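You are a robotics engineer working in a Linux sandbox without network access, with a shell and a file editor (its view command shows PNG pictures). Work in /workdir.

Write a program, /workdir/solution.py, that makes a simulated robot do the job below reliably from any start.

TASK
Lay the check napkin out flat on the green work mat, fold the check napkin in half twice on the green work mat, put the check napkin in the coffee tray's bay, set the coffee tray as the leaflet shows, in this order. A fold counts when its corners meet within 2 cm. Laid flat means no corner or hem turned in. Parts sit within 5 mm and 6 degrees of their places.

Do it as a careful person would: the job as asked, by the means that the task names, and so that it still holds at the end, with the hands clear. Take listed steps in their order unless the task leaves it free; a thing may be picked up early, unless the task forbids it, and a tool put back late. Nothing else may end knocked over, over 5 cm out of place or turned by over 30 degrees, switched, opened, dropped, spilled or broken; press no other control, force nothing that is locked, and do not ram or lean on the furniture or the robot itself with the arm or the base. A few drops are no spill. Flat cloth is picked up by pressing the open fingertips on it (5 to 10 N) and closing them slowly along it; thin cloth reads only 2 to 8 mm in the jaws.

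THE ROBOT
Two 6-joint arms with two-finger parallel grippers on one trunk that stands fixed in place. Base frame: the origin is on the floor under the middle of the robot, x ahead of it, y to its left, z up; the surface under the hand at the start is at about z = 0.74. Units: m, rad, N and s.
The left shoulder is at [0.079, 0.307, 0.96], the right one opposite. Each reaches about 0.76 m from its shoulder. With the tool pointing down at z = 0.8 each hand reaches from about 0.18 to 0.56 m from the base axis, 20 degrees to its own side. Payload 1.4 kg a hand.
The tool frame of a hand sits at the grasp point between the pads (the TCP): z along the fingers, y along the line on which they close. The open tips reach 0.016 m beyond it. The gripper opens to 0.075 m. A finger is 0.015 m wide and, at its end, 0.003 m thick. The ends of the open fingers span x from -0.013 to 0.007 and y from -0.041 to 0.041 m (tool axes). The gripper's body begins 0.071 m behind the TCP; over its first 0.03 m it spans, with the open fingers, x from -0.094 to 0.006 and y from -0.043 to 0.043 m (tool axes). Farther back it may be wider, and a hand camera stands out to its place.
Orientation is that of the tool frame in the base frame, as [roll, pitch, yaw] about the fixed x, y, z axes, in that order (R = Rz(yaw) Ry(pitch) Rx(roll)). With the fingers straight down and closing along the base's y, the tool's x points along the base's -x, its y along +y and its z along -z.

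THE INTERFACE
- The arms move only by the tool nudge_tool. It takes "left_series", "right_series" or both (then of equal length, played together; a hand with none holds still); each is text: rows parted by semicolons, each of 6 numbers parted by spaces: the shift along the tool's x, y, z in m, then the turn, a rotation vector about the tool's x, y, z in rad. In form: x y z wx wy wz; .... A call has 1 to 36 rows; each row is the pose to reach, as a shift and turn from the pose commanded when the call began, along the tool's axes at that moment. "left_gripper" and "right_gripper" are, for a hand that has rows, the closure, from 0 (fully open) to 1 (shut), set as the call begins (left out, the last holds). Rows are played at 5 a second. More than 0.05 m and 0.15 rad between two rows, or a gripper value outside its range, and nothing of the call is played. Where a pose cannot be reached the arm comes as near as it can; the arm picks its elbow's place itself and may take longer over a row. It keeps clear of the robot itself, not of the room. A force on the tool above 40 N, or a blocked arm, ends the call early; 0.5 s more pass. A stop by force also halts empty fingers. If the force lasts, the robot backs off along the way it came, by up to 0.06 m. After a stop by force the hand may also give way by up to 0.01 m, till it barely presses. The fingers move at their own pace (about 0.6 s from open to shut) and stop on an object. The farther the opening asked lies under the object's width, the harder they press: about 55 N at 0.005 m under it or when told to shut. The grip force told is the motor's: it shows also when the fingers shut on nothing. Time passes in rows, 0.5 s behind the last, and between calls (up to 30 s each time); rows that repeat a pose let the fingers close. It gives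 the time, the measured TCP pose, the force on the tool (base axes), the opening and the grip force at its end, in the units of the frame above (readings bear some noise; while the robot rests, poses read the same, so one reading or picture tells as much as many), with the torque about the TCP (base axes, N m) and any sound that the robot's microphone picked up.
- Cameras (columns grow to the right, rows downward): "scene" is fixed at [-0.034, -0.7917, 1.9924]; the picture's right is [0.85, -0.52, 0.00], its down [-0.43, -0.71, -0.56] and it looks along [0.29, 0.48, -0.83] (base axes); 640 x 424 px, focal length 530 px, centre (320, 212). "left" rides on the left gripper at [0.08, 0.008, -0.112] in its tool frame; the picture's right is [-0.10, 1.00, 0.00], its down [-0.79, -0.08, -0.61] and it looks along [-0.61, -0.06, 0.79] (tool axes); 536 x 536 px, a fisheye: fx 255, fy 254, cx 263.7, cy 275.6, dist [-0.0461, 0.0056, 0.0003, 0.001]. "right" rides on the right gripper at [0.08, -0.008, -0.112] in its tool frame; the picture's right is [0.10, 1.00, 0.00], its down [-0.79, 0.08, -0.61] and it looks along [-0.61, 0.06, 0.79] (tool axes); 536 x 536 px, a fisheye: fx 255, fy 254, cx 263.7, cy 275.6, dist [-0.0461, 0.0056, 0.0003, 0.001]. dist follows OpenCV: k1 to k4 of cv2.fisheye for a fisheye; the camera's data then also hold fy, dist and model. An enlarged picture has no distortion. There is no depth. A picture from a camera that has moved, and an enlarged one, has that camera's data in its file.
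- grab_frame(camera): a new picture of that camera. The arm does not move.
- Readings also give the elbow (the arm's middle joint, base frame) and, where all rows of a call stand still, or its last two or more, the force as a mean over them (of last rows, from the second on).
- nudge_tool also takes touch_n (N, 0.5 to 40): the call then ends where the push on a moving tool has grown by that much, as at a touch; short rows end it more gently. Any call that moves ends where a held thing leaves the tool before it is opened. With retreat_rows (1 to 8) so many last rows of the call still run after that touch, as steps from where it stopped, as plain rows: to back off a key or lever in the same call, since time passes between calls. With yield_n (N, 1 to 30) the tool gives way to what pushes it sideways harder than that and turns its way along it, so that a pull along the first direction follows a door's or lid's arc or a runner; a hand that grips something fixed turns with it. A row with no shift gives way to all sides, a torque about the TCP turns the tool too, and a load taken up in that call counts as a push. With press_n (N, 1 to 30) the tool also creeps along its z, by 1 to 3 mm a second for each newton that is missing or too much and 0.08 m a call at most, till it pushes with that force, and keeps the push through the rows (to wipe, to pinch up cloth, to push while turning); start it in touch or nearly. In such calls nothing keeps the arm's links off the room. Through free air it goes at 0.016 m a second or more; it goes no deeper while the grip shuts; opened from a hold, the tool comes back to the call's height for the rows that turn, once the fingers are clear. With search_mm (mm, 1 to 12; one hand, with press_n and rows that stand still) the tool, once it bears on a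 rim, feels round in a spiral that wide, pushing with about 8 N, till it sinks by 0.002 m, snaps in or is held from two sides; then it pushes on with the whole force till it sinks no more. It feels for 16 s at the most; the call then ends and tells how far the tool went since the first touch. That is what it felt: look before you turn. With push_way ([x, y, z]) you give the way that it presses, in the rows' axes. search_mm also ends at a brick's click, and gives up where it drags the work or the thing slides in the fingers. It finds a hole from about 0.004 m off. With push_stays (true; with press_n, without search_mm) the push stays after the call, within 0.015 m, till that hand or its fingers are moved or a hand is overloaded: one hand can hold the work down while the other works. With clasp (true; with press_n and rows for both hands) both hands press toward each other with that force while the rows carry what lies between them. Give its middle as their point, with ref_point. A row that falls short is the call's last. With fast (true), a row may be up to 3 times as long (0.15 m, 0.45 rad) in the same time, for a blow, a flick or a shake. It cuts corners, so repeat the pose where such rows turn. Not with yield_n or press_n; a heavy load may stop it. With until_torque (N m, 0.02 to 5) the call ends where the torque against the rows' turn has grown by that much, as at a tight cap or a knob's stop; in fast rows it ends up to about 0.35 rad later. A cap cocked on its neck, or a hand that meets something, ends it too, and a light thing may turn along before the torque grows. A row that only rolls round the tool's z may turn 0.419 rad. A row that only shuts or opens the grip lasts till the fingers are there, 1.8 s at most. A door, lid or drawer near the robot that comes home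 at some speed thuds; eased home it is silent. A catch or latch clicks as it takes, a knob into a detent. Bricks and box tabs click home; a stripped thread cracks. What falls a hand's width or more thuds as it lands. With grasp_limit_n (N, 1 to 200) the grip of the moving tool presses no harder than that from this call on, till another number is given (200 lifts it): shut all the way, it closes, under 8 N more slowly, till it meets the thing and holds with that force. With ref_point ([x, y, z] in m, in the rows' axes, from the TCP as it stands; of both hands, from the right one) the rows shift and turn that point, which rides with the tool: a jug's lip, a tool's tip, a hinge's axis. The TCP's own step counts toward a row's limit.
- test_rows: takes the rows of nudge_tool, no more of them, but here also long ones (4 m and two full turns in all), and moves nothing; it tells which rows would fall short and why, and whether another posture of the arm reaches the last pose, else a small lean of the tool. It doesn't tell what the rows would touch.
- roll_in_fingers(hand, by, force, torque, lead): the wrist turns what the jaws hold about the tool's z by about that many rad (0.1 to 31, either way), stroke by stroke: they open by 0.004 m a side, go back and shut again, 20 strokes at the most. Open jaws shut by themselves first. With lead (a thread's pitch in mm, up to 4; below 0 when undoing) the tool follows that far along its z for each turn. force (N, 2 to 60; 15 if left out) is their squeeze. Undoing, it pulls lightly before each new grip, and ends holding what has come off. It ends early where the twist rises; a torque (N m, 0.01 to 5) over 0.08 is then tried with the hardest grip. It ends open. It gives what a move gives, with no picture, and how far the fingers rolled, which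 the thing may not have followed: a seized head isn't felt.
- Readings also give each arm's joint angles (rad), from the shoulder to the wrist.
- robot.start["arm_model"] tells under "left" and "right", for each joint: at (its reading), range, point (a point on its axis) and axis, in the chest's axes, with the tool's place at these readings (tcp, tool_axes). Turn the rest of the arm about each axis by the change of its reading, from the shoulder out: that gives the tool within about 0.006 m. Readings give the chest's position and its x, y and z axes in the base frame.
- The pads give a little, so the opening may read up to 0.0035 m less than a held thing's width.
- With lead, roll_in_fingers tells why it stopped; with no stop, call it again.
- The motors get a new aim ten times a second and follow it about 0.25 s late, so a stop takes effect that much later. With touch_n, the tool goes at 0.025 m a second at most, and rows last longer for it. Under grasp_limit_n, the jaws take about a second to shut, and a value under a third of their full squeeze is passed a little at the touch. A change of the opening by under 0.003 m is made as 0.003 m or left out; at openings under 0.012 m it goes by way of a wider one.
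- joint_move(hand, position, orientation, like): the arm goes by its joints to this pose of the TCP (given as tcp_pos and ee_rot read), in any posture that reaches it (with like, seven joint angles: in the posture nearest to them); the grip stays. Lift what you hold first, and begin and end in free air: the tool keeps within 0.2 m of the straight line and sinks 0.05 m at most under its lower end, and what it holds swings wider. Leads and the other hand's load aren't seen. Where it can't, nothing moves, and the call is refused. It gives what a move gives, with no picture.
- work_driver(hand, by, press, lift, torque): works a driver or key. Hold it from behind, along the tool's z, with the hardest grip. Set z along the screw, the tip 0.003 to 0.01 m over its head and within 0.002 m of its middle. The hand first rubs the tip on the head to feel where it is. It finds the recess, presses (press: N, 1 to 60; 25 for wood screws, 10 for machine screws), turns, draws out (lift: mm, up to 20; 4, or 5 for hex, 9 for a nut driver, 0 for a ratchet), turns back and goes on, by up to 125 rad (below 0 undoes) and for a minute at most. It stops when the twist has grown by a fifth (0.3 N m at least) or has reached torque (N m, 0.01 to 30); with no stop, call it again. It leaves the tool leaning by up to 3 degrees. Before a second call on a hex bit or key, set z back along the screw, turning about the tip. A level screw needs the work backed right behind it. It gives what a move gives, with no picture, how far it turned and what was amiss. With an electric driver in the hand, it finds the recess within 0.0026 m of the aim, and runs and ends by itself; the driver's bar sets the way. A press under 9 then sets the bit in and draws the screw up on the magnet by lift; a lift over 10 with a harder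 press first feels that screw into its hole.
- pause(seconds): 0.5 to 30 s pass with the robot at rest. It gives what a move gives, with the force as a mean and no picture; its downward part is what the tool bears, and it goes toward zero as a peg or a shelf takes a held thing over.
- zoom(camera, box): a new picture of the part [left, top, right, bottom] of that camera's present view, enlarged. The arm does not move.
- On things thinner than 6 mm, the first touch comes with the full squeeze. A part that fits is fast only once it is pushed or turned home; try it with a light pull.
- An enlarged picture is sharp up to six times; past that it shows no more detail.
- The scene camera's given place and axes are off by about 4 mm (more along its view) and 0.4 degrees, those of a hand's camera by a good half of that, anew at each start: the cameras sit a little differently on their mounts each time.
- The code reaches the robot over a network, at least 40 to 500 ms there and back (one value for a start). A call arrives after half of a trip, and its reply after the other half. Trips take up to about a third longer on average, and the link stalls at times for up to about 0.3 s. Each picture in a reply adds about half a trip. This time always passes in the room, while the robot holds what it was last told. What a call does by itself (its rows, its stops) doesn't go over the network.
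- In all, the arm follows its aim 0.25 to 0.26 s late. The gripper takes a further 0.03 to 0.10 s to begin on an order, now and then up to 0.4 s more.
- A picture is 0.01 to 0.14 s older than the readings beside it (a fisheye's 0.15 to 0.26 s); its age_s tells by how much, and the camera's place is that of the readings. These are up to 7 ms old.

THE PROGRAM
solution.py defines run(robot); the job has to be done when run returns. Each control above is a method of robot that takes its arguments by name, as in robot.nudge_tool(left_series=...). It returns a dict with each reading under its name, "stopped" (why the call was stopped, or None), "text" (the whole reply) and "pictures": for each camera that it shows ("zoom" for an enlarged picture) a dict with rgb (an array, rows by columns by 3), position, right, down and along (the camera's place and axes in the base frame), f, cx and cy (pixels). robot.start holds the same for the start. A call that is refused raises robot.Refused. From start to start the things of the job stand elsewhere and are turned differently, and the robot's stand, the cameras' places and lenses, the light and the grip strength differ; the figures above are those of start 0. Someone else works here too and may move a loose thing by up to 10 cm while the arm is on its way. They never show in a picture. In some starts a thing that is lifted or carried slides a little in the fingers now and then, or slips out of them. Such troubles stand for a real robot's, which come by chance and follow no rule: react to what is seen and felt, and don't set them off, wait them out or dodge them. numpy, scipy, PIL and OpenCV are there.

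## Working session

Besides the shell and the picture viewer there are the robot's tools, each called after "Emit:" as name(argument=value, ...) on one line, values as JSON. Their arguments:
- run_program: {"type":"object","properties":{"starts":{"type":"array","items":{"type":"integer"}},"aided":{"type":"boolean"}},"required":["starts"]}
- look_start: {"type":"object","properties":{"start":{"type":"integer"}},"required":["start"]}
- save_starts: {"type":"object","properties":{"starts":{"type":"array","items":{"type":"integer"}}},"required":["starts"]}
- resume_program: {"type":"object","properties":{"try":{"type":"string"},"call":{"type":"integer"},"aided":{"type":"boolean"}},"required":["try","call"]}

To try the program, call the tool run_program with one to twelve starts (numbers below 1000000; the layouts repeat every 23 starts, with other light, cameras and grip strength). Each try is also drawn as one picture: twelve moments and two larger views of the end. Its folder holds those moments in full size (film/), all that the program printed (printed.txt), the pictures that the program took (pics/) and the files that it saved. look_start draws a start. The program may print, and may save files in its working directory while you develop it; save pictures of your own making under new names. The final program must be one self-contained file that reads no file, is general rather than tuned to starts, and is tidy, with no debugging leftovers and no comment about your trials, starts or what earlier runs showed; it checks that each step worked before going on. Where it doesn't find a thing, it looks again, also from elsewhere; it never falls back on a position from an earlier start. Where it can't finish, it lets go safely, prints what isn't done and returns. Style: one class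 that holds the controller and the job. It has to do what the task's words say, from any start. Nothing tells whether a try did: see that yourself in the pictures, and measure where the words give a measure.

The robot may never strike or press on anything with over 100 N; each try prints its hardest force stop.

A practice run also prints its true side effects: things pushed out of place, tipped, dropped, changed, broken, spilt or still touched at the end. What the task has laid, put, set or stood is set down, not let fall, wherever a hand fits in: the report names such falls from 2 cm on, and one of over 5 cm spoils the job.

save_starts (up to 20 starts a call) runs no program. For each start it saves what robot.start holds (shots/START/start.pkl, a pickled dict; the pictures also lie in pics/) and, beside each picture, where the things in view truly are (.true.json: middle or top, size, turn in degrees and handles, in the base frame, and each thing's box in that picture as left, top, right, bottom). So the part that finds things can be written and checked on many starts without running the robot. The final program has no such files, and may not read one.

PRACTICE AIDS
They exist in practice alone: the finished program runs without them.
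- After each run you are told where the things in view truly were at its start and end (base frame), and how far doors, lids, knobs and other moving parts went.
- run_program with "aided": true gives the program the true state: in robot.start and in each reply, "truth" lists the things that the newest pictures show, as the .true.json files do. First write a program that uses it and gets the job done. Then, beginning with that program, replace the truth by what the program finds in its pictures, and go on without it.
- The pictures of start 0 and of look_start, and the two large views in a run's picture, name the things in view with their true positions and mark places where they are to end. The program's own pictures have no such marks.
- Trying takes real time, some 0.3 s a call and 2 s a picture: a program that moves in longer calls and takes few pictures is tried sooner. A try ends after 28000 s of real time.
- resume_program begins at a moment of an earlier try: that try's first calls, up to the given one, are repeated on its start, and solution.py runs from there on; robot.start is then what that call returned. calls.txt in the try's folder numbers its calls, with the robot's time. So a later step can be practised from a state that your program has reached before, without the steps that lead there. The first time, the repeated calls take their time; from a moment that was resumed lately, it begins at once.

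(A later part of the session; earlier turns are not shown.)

```bash
cd /workdir && sed -n 290,540p src/l_cloth.py; cat src/z_run.py; cat src/dev.py; cat e_all.py; cat mk.sh
```

```text
        """One step toward lying flat. A heap is drawn out by its tips and then by its best hem. What
        stays turned in after that is brought to the front or back, and hung from the sides."""
        last, area = self.last_step, napkin["area"]
        self.napkin_at = self.work + [NAPKIN / 2, 0]
        if area > self.widest + 0.01:
            self.widest, self.in_vain = area, 0
        if last != "sides" and self.in_vain < 3 and area > 0.55:
            angle = best_turn(napkin) if area > 0.85 else turn_to_hem(napkin, again=last == "hem")
            astray = area > 0.85 and length(napkin["middle"] - self.napkin_at) > 0.07
            if last != "turn" and (abs(angle) > 25 or astray):
                self.last_step = "turn"
                return self.turn_napkin(napkin, angle)
            if area > 0.85:
                self.last_step = "sides"
                return self.spread_by_sides(napkin)
        grips = (self.in_vain < 3 or last == "sides") and self.hem_grips(napkin)
        self.last_step = "hem" if grips else "tips"
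        grips = grips or self.tip_grips(napkin)
        self.tried = self.tried[-3:] + [(grips["left"][0] + grips["right"][0]) / 2]
        if self.last_step == "hem":
            self.spread_by_hem(napkin, grips)
            self.in_vain += 1
        else:
            self.spread_by_tips(napkin, grips)
            self.widest = self.in_vain = 0
        self.tried = []

    def square_up(self, napkin):
        """Draw the flat napkin out under two fingertips, from its near left to its far right corner.
        If that diagonal is the shorter one, the second fold would part the corners."""
        corners = quadrangle(napkin)[0]
        first = (corners @ way(135)).argmax()
        outward, pull = unit(corners[first] - corners[first - 2]), 0.021 + 0.6 * skew_of(napkin)
        grips = {}
        for hand, corner in zip(HANDS, corners[[first, first - 2]]):
            place = corner - SIDE[hand] * 0.045 * outward
            bearing = heading_of(place - self.shoulder(hand))
            stance = self.stance(hand, place + SIDE[hand] * pull * outward, [(bearing + turn, abs(turn)) for turn in (0, 45)])
            if not stance:
                raise Trouble("the napkin's corner is out of reach")
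            grips[hand] = place, *stance
        self.travel({hand: standing(place, 0.04, *stance) for hand, (place, *stance) in grips.items()},
                    opening=dict.fromkeys(HANDS, 0))
        self.come_down(grips)
        self.press_on_cloth(grips, {hand: SIDE[hand] * pull * outward for hand in HANDS})
        self.move({hand: self.raised(hand) for hand in HANDS})

    def fold_lengthwise(self, napkin):
        """Pinch up both ends of the middle line, lift the napkin by them and lay it down double."""
        middles = side_middles(napkin)
        first = (middles @ way(90)).argmax()
        right, left = halving_thread(napkin, heading_of(middles[first] - middles[first - 2]))
        line = heading_of(left - right)
        grips = {hand: (end - SIDE[hand] * 0.015 * way(line), line + 90 + 90 * SIDE[hand], 10)
                 for hand, end in zip(HANDS, (left, right))}
        if not self.has_room(grips):
            raise Trouble("the napkin's sides are out of reach")
        self.hover(grips, 0.034)
        self.pinch(napkin, grips, exact=True)
        left, right = (self.goal[hand][0][:2] for hand in HANDS)
        span = length(left - right)
        self.move(self.held(grips, (left + right) / 2, 0.205, span, line), pace=0.025)
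        self.pr("SPAN", span, self.span())
        self.nap("hang")
        self.lay(grips, self.fold_at + [0.255, 0], self.fold_at, 0.175, span, -25)
        self.let_go(0.02)
        self.napkin_at = self.fold_at + [NAPKIN / 4, 0]

    def fold_over(self, napkin):
        """Carry the left end of the doubled napkin over onto the right one, turning the hand with
        it. The grip leaves the hem curled back, so that is smoothed out."""
        hand = "right"
        end, start = sorted(side_middles(napkin), key=lambda middle: middle[1])[::3]
        across, heading = unit(end - start), heading_of(start - end) - 90
        landing = end - (PLEAT + 0.002) * across + 0.002 * way(heading)
        self.hover({hand: (landing, heading)}, SCOOP)
        landing = self.refined(hand, napkin, landing)
        grip = self.scoop(napkin, start, across, heading)
        radius = length(landing - grip) / 2
        self.move({hand: [standing(grip + (1 - np.cos(np.radians(angle))) / 2 * (landing - grip),
                                   0.013 + 0.85 * radius * np.sin(np.radians(angle)) ** 1.3, heading,
                                   tilt=np.interp(angle, [60, 160], [0, 55]))
                          for angle in (15, 35, 60, 90, 120, 145, 165, 180)]}, pace=0.02)
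        self.jaws({hand: 0.016})
        tip, axes = self.goal[hand]
        self.move({hand: (tip - 0.07 * axes[:, 2] + 0.02 * UP, axes)}, pace=0.02)
        self.lay4("out")
        for aside in (0.055, 0, -0.055):
            self.smooth(landing + PLEAT * across + aside * way(heading), heading)
        self.napkin_at, self.closed_corner = end - NAPKIN / 4 * across, heading + 135

    def smooth(self, hem, heading):
        """Hold the napkin down near its fold with the left hand, and wipe its top half out to the
        right, past a place on its hem, with one fingertip of the right hand."""
        def pin(z):
            return standing(hem + 0.145 * way(heading + 90), z, heading, tilt=-45)

        def wipe(short, z):
            return standing(hem + (short - JAW / 2) * way(heading + 90), z, heading, tilt=-6)

        self.travel({"left": pin(0.03), "right": wipe(0.095, 0.05)}, TABLE + 0.06, opening={"left": 0, "right": JAW})
        self.move({"left": pin(0.003)}, pace=0.015, push={"left": -9 * UP})
        self.move({"right": [wipe(0.095, 0.024), wipe(0.095, 0.002), wipe(-0.012, 0.002)]}, pace=0.013)
        self.move({hand: self.raised(hand, TABLE + 0.06) for hand in HANDS})
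        self.lay4("smoothed")

    def put_in_bay(self, napkin):
        """Squeeze the corner in which both folds meet, swing it round and draw the napkin over the
        coffee tray's corner into the bay. Drawn so, and low, its layers keep their places."""
        hand, inset, hitch, z = "right", 0.02, 0.135, 0.034
        corners = quadrangle(napkin)[0]
        first = (corners @ way(self.closed_corner)).argmax()
        heading = heading_of(corners[first - 2] - corners[first])
        grips = {hand: (corners[first] + inset * way(heading), heading, 0)}
        self.hover(grips, 0.05)
        self.pinch(napkin, grips)
        self.carry_note("gripped")
        pivot = self.goal[hand][0][:2] + hitch * way(heading)
        back, bay = self.tray[2] + 135, placed(self.tray, [BAY, 0])
        end = bay - (NAPKIN / 8 ** 0.5 - inset) * way(back)

        def towing(place, z, heading):
            return standing(place, z, min(heading, heading_of(place - self.shoulder(hand)) + 103))

        swing = [(share, heading + share * (back - heading)) for share in np.linspace(1 / 6, 1, 6)]
        path = [towing(pivot - (hitch + 0.02 * share) * way(turned), 0.012 + share * (z - 0.012), turned)
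                for share, turned in swing]
        path += [towing(place, z, back) for place in (bay + 0.12 * way(back), bay + 0.03 * way(back), end + 0.02 * way(back))]
        self.stowed = True
        try:
            self.move({hand: path + [towing(end, 0.016, back)]}, pace=0.019)
        finally:
            self.closed_corner = heading_of(self.goal[hand][1][:, 0])
        self.carry_note("down")
        self.snap("down")
        self.jaws({hand: PINCH})
        self.move({hand: self.raised(hand, TABLE + 0.06)})
        crease = end + 0.008 * way(back)
        self.move({hand: standing(crease, 0.06, back - 90)}, opening={hand: 0.022})
        self.move({hand: standing(crease, 0.008, back - 90)}, pace=0.012, push={hand: -7 * UP}, slips=True)
        self.snap("pressed")
        self.move({hand: self.raised(hand)})

    def napkin_in_bay(self):
        """What a view from above shows of the napkin within the bay's rim, or None."""
        self.travel({"right": self.viewpoint("right", placed(self.tray, [BAY, 0]), 1.0), "left": self.parked("left")},
                    opening={"right": JAW}, hold=1)
        view = self.look("right")
        if not self.sight_tray(view):
            self.find_tray("right")
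        return read_bay(self.calibrated(view), self.tray)

    def fetch_back(self, napkin):
        """Take the napkin out of the bay by its topmost layer and lay it on the work place."""
        hand, place = "right", napkin["places"].reshape(-1, 2)[napkin["depth"].argmax()]
        stance = self.stance(hand, place, [(weave_heading(napkin) - turn, 0) for turn in (0, 90)])
        if not stance:
            raise Trouble("the napkin is out of reach")
        self.hover({hand: (place, *stance)}, PINCH)
        self.move({hand: standing(place, 0.03, *stance)})
        self.move({hand: standing(place, 0.008, *stance)}, pace=0.012, push={hand: -7 * UP}, slips=True)
        self.shut_on_cloth([hand])
        self.napkin_at = self.work + [NAPKIN / 2, 0]
        self.move({hand: [standing(place, 0.3, *stance)] + [
            standing(self.napkin_at + [ahead, 0], z, 0, 10) for ahead, z in ((0.06, 0.3), (0.04, 0.2), (-0.09, 0.025))]},
            pace=0.03)
        self.let_go()

    def release_napkin(self):
        """After a failed step: set the napkin down on the mat, open the jaws and take the hands apart."""
        apart = 0.01 * unit((self.pose("left")[0] - self.pose("right")[0]) * [1, 1, 0])
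        if self.room(self.goal) < 0.03:
            self.attempt(self.move, {hand: (tip + SIDE[hand] * apart, axes) for hand, (tip, axes) in self.goal.items()})
        holding = {hand: self.goal[hand] for hand in HANDS if self.holds_cloth(hand)}
        if any(tip[2] > TABLE + 0.05 for tip, _ in holding.values()):
            shift = self.work + [0.2, 0] - np.mean([tip[:2] for tip, _ in holding.values()], 0)
            if len(holding) == 1:
                free = next(hand for hand in HANDS if hand not in holding)
                self.attempt(self.travel, {free: self.parked(free)})
            self.attempt(self.move, {hand: [(at_height(tip[:2] + shift, tip[2]), axes),
                                            (at_height(tip[:2] + shift - [0.05, 0], TABLE + 0.03), axes)]
                                     for hand, (tip, axes) in holding.items()}, pace=0.03)
        self.attempt(self.let_go)
        self.withdraw()

    def clear_the_mat(self):
        """Choose where to work, clear of the crockery, and slide the coffee tray to the right of that,
        with a corner of its bay toward the mat."""
        crockery = placed(self.crockery, CROCKERY_HALF * np.array([[1, -1], [-1, -1]]))[:, 1].min()
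        self.work = np.array([max(self.mat_edge + 0.035, 0.295), min(0.0, crockery - 0.25)])
        x = max(self.mat_edge + 0.03, 0.305)
        self.fold_at = np.array([x, min(self.work[1], np.sqrt(0.512 ** 2 - (x + 0.066) ** 2) - 0.415)])
        self.napkin_at = self.work + [NAPKIN / 2, 0]
        edge = min(self.work[1] - 0.29, self.fold_at[1] - 0.265)
        bay = np.array([min(self.mat_edge + 0.19, 0.42), edge - 0.173])
        self.stations = {"home": self.stations.get("home", self.tray), "aside": np.r_[bay - BAY * way(-50), -50],
                         "square": np.array([min(self.work[0] + 0.2, self.mat_edge + 0.28), edge - 0.13, 0]),
                         "beside": np.array([max(self.mat_edge + 0.14, 0.34), min(crockery - 0.24, 0.05), 90])}
        self.slide_tray("aside")

    def napkin_step(self, slack):
        """Look at the napkin and take the step that it needs next. Tells whether it lies folded in
        the bay. A step that leaves it untidy starts the work anew."""
        if self.stowed:
            napkin = self.napkin_in_bay()
            self.bay_note(napkin)
            if napkin and folds_in(napkin, slack + 0.014) == 2:
                return True
            if napkin:
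                self.folds = None
                self.fetch_back(napkin)
            self.stowed = False
        napkin = self.find_napkin()
        seen = folds_in(napkin, slack)
        self.quad_note(napkin)
        self.folds = seen if seen == 0 or (self.folds is not None and seen in (self.folds, self.folds + 1)) else None
        self.lay4("folds %s" % self.folds)
        if self.folds is None:
            self.spread(napkin)
        elif self.folds == 0 and skew_of(napkin) > 0.003 and self.pulls < 3:
            self.pulls += 1
            self.square_up(napkin)
        else:
            self.pulls, self.widest, self.last_step = 0, 0, None
            (self.fold_lengthwise, self.fold_over, self.put_in_bay)[self.folds](napkin)
        return False

    def do_napkin(self):
        """Flatten, fold and stow the napkin. The longer that takes, the nearer to the allowed
        2 cm a fold may come."""
        failures = 0
        for step in range(self.P.get("steps", 36)):
            try:
                if self.napkin_step(slack=min(0.0002 * step, 0.004)):
                    return
                failures = 0
            except Trouble as trouble:
                self.pr("FAILED", trouble)
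                self.release_napkin()
                failures += 1
                if failures > 2:
                    self.folds = None
        raise Trouble("the napkin doesn't come out neat")

    # ------------------------------------------------------------ the job

    def return_tray(self):
        if self.tray[2] > 50:
            self.persist(self.slide_tray, "square", within=0.03)
        self.persist(self.slide_tray, "home")

    def do_job(self):
        """Go through the steps. After one that fails, only tidy up."""
        steps = [("find the trays", lambda: self.persist(self.survey)),
                 ("clear the mat", lambda: self.persist(self.clear_the_mat)),
                 ("fold the napkin and put it in the bay", self.do_napkin),
                 ("set the coffee tray", self.set_the_tray)]
        while steps and self.attempt(steps[0][1]):
            del steps[0]
        undone = [name for name, _ in steps]
        if undone:
            self.let_loose()
            self.withdraw()
        if self.stations and not self.attempt(self.return_tray):
            undone.append("slide the coffee tray back")
            self.let_loose()
        self.withdraw()
        print("Not done: " + "; ".join(undone) if undone else "The job is done.")


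def run(robot):
    CoffeeJob(robot).do_job()

import pickle, time
np.set_printoptions(precision=4,suppress=True,linewidth=170)
A=np.array
class Tap:
    def __init__(s,robot,job): s.r=robot; s.job=job; s.start=robot.start; s.Refused=getattr(robot,'Refused',Exception); s.n=0
    def __getattr__(s,name):
        def f(**k):
            r=getattr(s.r,name)(**k); s.n+=1
            if r.get('truth') is not None: s.job.truth=r['truth']
            return r
        return f
class Dev(CoffeeJob):
    def __init__(s,robot):
        s.logf=open('log.txt','w'); s.t0=time.time(); s.truth=robot.start.get('truth'); s.nv=0
        CoffeeJob.__init__(s,Tap(robot,s))
    def pr(s,*a): print(*a,file=s.logf,flush=True)
    def play(s,series,opening=None,**o):
        import sys
        f=sys._getframe(1); names=[]
        while f and len(names)<3:
            if f.f_code.co_name not in('move','travel','<lambda>'): names.append(f.f_code.co_name)
            f=f.f_back
        try: CoffeeJob.play(s,series,opening,**o)
        except Trouble as e:
            s.pr('TROUBLE',e,[(k,v) for k,v in s.reply.items() if 'out of reach' in k]); raise
        finally:
            for h in series:
                p,R=s.pose(h)
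                s.pr(' ','<'.join(names[:2]),'c%d'%s.robot.n,'t',s.reply['clock'],int(time.time()-s.t0),h[0],p.round(3),'err',((p-s.goal[h][0])*1000).round(0),'F',s.reply[h+'_contact_force'],'w',s.width(h),s.reply[h+'_grip_force'])
    def look(s,camera):
        v=CoffeeJob.look(s,camera); s.nv+=1
        import sys
        d={k:x for k,x in v.items() if k!='rgb'}; d['truth']=s.truth; d['by']=sys._getframe(1).f_code.co_name; d['png']=cv2.imencode('.png',v['rgb'])[1]; d['widths']={h:s.width(h) for h in HANDS}; d['poses']={h:s.pose(h) for h in HANDS}
        pickle.dump(d,open('view%03d.pkl'%s.nv,'wb')); s.pr('  view',s.nv,camera,d['by'])
        return v
    def sight_tray(s,view,guess=None):
        t=time.process_time(); r=CoffeeJob.sight_tray(s,view,guess)
        s.pr('SIGHT',view['camera'],s.tray.round(4) if r else None,len(s.trays),[np.r_[np.degrees(s.arms[h]['error'][:6]),1000*s.arms[h]['error'][6:]].round(1).tolist() for h in HANDS],'cpu %.1f'%(time.process_time()-t)); return r
    def thing(s,n):
        t=s.truth['things'] if isinstance(s.truth,dict) else s.truth
        return [x for x in t if x['name']==n][0]
    def nap(s,tag=''):
        n=[x for x in (s.truth['things'] if isinstance(s.truth,dict) else s.truth or []) if x['name']=='check napkin']
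        if not n: return np.zeros((0,3))
        n=n[0]; s.pr('NAP',tag,n['own_corners'],n['lies_open'],n['top_z']); return np.array(n['own_corners'])

    def save(s,tag):
        d={k:v for k,v in s.__dict__.items() if k not in('robot','logf','reply','t0')}; d['calls']=s.robot.n
        pickle.dump(d,open('state_%s.pkl'%tag,'wb')); s.pr('SAVED',tag,'call',s.robot.n,'clock',s.reply['clock'])
    def top(s,hand,place,tag='',z=1.04,back=0.12,turn=0):
        s.travel({hand:s.viewpoint(hand,A(place),z,back,turn)},hold=1); v=s.look(hand)
        im=from_above(v,grid(place,0.27,0.001),TABLE+0.002)[::-1,::-1,::-1].astype(np.uint8).copy()
        C=s.nap(tag)
        for i,c in enumerate(C): cv2.putText(im,str(i),(int(270-(c[1]-place[1])*1000)-4,int(270-(c[0]-place[0])*1000)+4),0,0.45,(255,0,0),1)
        cv2.imwrite('top%03d_%s.png'%(s.nv,tag),im); return C
    P={}
    def snap(s,tag):
        for h in s.P.get('snap',()):
            im=s.robot.grab_frame(camera=h)['pictures'][h]['rgb']; s.ns=getattr(s,'ns',0)+1
            cv2.imwrite('snap%03d_%s_%s.png'%(s.ns,h[0],tag),im[110:340,130:400,::-1])
    def find_napkin(s):
        n=CoffeeJob.find_napkin(s); C=s.nap('look')
        im=cv2.resize(np.ascontiguousarray(n['rgb'][::-1,::-1,::-1]).astype(np.uint8),None,fx=1.5,fy=1.5); top=n['places'][-1,-1]
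        px=lambda p:tuple(int(x) for x in np.rint(((top-A(p)[:2])[::-1]/CELL+.5)*1.5-.5))
        for i,c in enumerate(C): cv2.putText(im,str(i),px(c+A([-.005,.005,0])),0,0.45,(255,0,0),1)
        s.im=im; s.top_=top; s.imname='top%03d.png'%s.nv; cv2.imwrite(s.imname,im); s.save('v%d'%s.nv); return n
    def pinch(s,napkin,grips,*a,**k):
        px=lambda p:tuple(int(x) for x in np.rint(((s.top_-A(p)[:2])[::-1]/CELL+.5)*1.5-.5))
        for p,h,*l in grips.values():
            for sg in(1,-1): cv2.line(s.im,px(p+sg*.02*way(h+90)-.006*way(h)),px(p+sg*.02*way(h+90)+.01*way(h)),(0,0,0),2)
        cv2.imwrite(s.imname,s.im); return CoffeeJob.pinch(s,napkin,grips,*a,**k)
def resumed(robot,path):
    s=Dev.__new__(Dev); s.__dict__.update(pickle.load(open(path,'rb'))); s.logf=open('log.txt','w'); s.t0=time.time()
    s.robot=Tap(robot,s); s.robot.n=s.calls; s.reply=robot.start; s.__dict__.setdefault('tried',[]); s.__dict__.setdefault('last_step',[])
    for arm in s.arms.values(): arm.setdefault('pressing',False)
    if 'home' not in s.arms['left']:
        for h,arm in s.arms.items(): arm['error']=np.zeros(12); arm['home']=inverse(arm,[0.35,0.3*SIDE[h],0.9],pointing(0))[0]
        s.calibrate(); s.calibrate(); s.mounts={h:(A([0.0804,0.0079*SIDE[h],-0.128]),None) for h in HANDS}
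    return s
def variant():
    import glob
    return max(int(f.split('/')[-1][:3]) for f in glob.glob('/workdir/runs/*'))
def lay4(j,tag):
    n=[x for x in (j.truth['things'] if isinstance(j.truth,dict) else j.truth or []) if x['name']=='check napkin']
    if not n: return
    C=A(n[0]['own_corners']); D=length(C[:,None]-C)[np.triu_indices(4,1)]
    j.pr('L',tag,'open',n[0]['lies_open'],'y',(1000*(C[:,1]-C[1,1])).round().astype(int).tolist(),'x',(1000*(C[:,0]-C[1,0])).round().astype(int).tolist(),'z',(1000*(C[:,2]-TABLE)).round().astype(int).tolist(),'D',np.sort(1000*D).round().astype(int).tolist(),'top %d'%(1000*(n[0]['top_z']-TABLE)),'hz %d'%(1000*(j.pose('right')[0][2]-TABLE)),'t',j.reply['clock'])
Dev.lay4=lay4
def truth_parts(t):
    t=t['things'] if isinstance(t,dict) else t
    return [(x['name'].split()[-1],A([*x['centre'][:2],x['foot_top_z'][0]]),x) for x in t if x['name'].split()[-1] in PARTS]
def note(j,tag,kind,miss):
    out=''
    if j.truth:
        try:
            if tag.startswith('close'):
                p=min([p for kk,p,x in truth_parts(j.truth) if kk==kind],key=lambda p:length(p-miss)); miss=miss-p
            else:
                k=j.thing('coffee tray'); T=A([*k['centre'][:2],k['yaw']+90]); seat=seat_of(T,*SETTING[j.done-(tag=='set')])
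                p,x=min([(p,x) for kk,p,x in truth_parts(j.truth) if kk==kind],key=lambda r:length(r[0]-seat)); out='true %s tilt %s'%((1000*(p-seat)).round(0),x['tilt'])
        except Exception as e: out=repr(e)
    j.pr('N',tag,kind,(1000*miss).round(1),out,'F',j.reply['left_contact_force'],'w',j.width('left'))
Dev.note=note
def found(j,r):
    T=truth_parts(j.truth) if j.truth else []
    j.pr('FOUND',*['%s %.2f/%d'%(k[:3],s,min(999,1000*min([length(q[:2]-p[:2]) for kk,q,_ in T if kk==k]+[9]))) for s,k,p in r])
Dev.found=found
def snap_set(j,kind):
    if j.truth: j.look('left'); j.note('set',kind,np.zeros(3))
Dev.snap_set=snap_set
def layout(j):
    import json
    c=A(j.thing('crockery tray')['centre'][:2])
    def at(s):
        t=json.load(open(f'/workdir/shots/{s}/pics/000_scene.true.json'))['things']
        return A([x for x in t if x['name']=='crockery tray'][0]['centre'][:2])
    return min(range(23),key=lambda s:length(at(s)-c))

def quad_note(j,n):
    corners,short,stray=quadrangle(n); sides=np.sort(length(corners-np.roll(corners,1,0)))
    j.pr("QUAD area %.3f"%n["area"],"short",(1000*short).round().astype(int).tolist(),"stray %.0f"%(1000*stray),"sides",(1000*sides).round().astype(int).tolist(),'skew %.0f'%(1000*skew_of(n)),'last',j.last_step,j.in_vain)
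Dev.quad_note=quad_note
def bay_note(j,n):
    j.lay4('bay'); j.save('bay%d'%j.nv)
    if n:
        quad_note(j,n); j.pr('L bay at',(1000*(unplaced(j.tray,n['middle'])-[BAY,0])).round(),folds_in(n,0.014))
        rgb=n['rgb'].copy(); rgb[grown(n['mask'],.002)&~n['mask']]=(0,0,255)
        cv2.imwrite('top%03d.png'%j.nv,cv2.resize(np.ascontiguousarray(rgb[::-1,::-1,::-1]).astype(np.uint8),None,fx=2,fy=2))
Dev.bay_note=bay_note
Dev.carry_note=lambda j,tag:j.lay4(tag)
def run(robot):
    j=Dev(robot); j.P={'steps':15,'snap':[]}
    guarded(j,j.do_job); j.lay4('end')
#!/bin/bash
# usage: mk.sh experiment.py
cat src/?_*.py | sed '/^def run(robot)/,$d' > solution.py; cat src/dev.py $1 >> solution.py; python3 -m py_compile solution.py
```

```bash
cd /workdir && cat t79.py && python3 t79.py 110; cat t78.py; python3 t78.py 110
```

```text
from lib import *
import sys,re
def nap(v):
    t=thing(v['truth'],'check napkin'); return (A(t['own_corners']),t['lies_open'],A(t['centre'])) if t else (None,0,None)
ims=[];names=[]
mm=lambda x:(1000*A(x)).round().astype(int).tolist()
for d in sorted(x for a in sys.argv[1:] for x in glob.glob(f'runs/{a}*')):
    vs=[v for v in (pickle.load(open(f,'rb'))|{'f':f} for f in sorted(glob.glob(d+'/view*.pkl'))) if v['by']=='find_napkin' and v['truth']]
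    log=open(d+'/log.txt').read()
    for b,c in zip(vs,vs[1:]):
        (S,so,sc),(Q,qo,_)=nap(b),nap(c)
        if not(.46<so<.54 and .2<qo<.29) or length(Q[:,None]-Q).max()>.04: continue
        o=np.argsort(S[:,1]); r,l=o[:2],o[2:]
        seg=log[log.index('SAVED v%d '%int(b['f'][-7:-4])):]; seg=seg[:seg.index('L out')]
        P=lambda line:A([float(x) for x in re.search(r' r \[([^]]*)\]',line).group(1).split()])
        L=seg.split('\n'); press=P([x for x in L if 'press_on_cloth<' in x and ' r [' in x][0]); shut=P([x for x in L if '  jaws<' in x and 'fold_over' not in x][-1]); land=P([x for x in L if 'jaws<fold_over' in x][0])
        print(d[5:8],d[-2:],'land err',mm((Q[l].mean(0)-Q[r].mean(0))[:2]),'static moved',mm((Q[r].mean(0)-S[r].mean(0))[:2]),'inner finger moved',mm((shut-press+[0,.027,0])[:2]),'press from far-left corner',mm((press-S[l].mean(0))[:2]),'landing from far-right',mm((land-S[r].mean(0))[:2]))
        sh=[x for x in L if x.startswith('SHIFT')]
        v=loadview(b['f']); n=read_napkin(v,sc[:2],limits(v)); q=quadrangle(n)[0]; q=np.roll(q,-(q@way(45)).argmax(),0)
        o2=''
        for k,(i,idx) in enumerate(((3,r),(0,l))):
            w=loadview(b['f'][:-7]+'%03d.pkl'%(int(b['f'][-7:-4])+1+k)); n2=read_napkin(w,sc[:2],limits(v)); 
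            ims.append(bgr(from_above(w,grid((q[i]+q[3-i if 0 else (2 if i==3 else 1)])/2,.12,.0012),TABLE+.002))); names.append(d[-2:])
            top=(q[i]+q[2 if i==3 else 1])/2+.12
            for p in [*S[idx],]: cv2.circle(ims[-1],tuple(int(x) for x in ((top-p[:2])[::-1]/.0012).round()),2,(255,0,0),-1)
            cv2.polylines(ims[-1],[((top-q)[:,::-1]/.0012).round().astype(np.int32)],True,(0,255,255),1)
        print('        far view corner - truth: L',mm(q[0]-S[l].mean(0)[:2]),'R',mm(q[3]-S[r].mean(0)[:2]),'SHIFT land/press',[mm([float(x) for x in re.search(r'\[(.*)\]',s).group(1).split()]) for s in sh],'slant L,R',round(heading_of(q[0]-q[1]),1),round(heading_of(q[3]-q[2]),1))
mont(ims,7,'v/a.png',1,names)
110 51 land err [-11, -10] static moved [5, -1] inner finger moved [1, 6] press from far-left corner [-70, -19] landing from far-right [-78, 44]
        far view corner - truth: L [8, 2] R [-3, -5] SHIFT land/press [[1, -2], [1, -1]] slant L,R -0.0 -1.3
110 53 land err [-2, -1] static moved [-1, 0] inner finger moved [4, 5] press from far-left corner [-75, -14] landing from far-right [-76, 46]
        far view corner - truth: L [10, 8] R [0, 4] SHIFT land/press [[-2, -5], [-3, -2]] slant L,R -1.8 0.0
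110 54 land err [-1, 9] static moved [1, 0] inner finger moved [4, 13] press from far-left corner [-80, -17] landing from far-right [-79, 51]
        far view corner - truth: L [0, 6] R [-5, 3] SHIFT land/press [[3, -4], [3, -4]] slant L,R -2.5 0.0
# flat -> strip -> quarter chains: truth vs outline
from lib import *
import sys
def nap(v):
    t=thing(v['truth'],'check napkin'); return (A(t['own_corners']),t['lies_open'],A(t['centre'])) if t else (None,0,None)
rows=[]
for d in sorted(x for a in sys.argv[1:] for x in glob.glob(f'runs/{a}*')):
    vs=[v for v in (pickle.load(open(f,'rb'))|{'f':f} for f in sorted(glob.glob(d+'/view*.pkl'))) if v['by']=='find_napkin' and v['truth']]
    for a,b,c in zip(vs,vs[1:],vs[2:]+[None]):
        (F,fo,_),(S,so,sc)=nap(a),nap(b)
        if not(fo>.9 and .46<so<.54): continue
        o=np.argsort(S[:,1]); r=o[:2][np.argsort(F[o[:2],0])]; l=o[2:][np.argsort(-F[o[2:],0])]  # Br Tr Tl Bl
        if length(S[r[0]]-S[r[1]])>.03: continue
        mm=lambda x:(1000*A(x)).round().astype(int).tolist()
        v=loadview(b['f']); n=read_napkin(v,sc[:2],limits(v)); q,sh,st=quadrangle(n); k=(q@way(45)).argmax(); q=np.roll(q,-k,0); sh=np.roll(sh,-k)
        out=f"{d[5:8]}_{d[-2:]} skew {mm(length(F[r[0]]-F[l[0]])-length(F[r[1]]-F[l[1]])):3d} T-B: L {mm((S[l[0]]-S[l[1]])[:2])} R {mm((S[r[1]]-S[r[0]])[:2])} sh {mm(sh[[0,3]])} L,N,R,F {mm(length(q-np.roll(q,-1,0)))}"
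        if c and .2<nap(c)[1]<.29:
            Q,_,qc=nap(c); v=loadview(c['f']); n=read_napkin(v,qc[:2],limits(v)); q,sh,st=quadrangle(n); k=(q@way(45)).argmax(); q=np.roll(q,-k,0); sh=np.roll(sh,-k)
            R=Q[np.r_[r,l]]-Q[r].mean(0)
            out+=f"\n      D {mm(length(Q[:,None]-Q).max())} x {mm(R[:,0])} y {mm(R[:,1])} z {mm(Q[np.r_[r,l],2]-TABLE)} land {mm(R[2:].mean(0)[:2])} | sh FL,NL,NR,C {mm(sh)} L,N,R,F {mm(length(q-np.roll(q,-1,0)))}"
        print(out)
110_50 skew  -1 T-B: L [2, -2] R [1, -1] sh [7, 5] L,N,R,F [169, 333, 159, 339]
110_51 skew -16 T-B: L [2, -9] R [1, -9] sh [9, 2] L,N,R,F [163, 333, 160, 337]
      D 19 x [-1, 1, -9, -13] y [5, -5, -12, -8] z [1, 3, 1, 9] land [-11, -10] | sh FL,NL,NR,C [8, 2, 2, 4] L,N,R,F [164, 165, 164, 172]
110_52 skew -19 T-B: L [6, -12] R [4, -10] sh [12, 4] L,N,R,F [163, 336, 163, 344]
110_53 skew -11 T-B: L [-9, -1] R [4, -3] sh [6, 0] L,N,R,F [158, 337, 164, 332]
      D 15 x [-3, 3, -8, 5] y [2, -2, -5, 4] z [1, 1, 4, 1] land [-2, -1] | sh FL,NL,NR,C [2, 1, 2, 6] L,N,R,F [166, 166, 173, 166]
110_54 skew -15 T-B: L [1, -10] R [2, -7] sh [5, 1] L,N,R,F [163, 340, 163, 333]
      D 13 x [-1, 1, -3, 2] y [3, -3, 10, 8] z [1, 1, 5, 5] land [-1, 9] | sh FL,NL,NR,C [2, 4, 0, 2] L,N,R,F [164, 166, 164, 166]
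```

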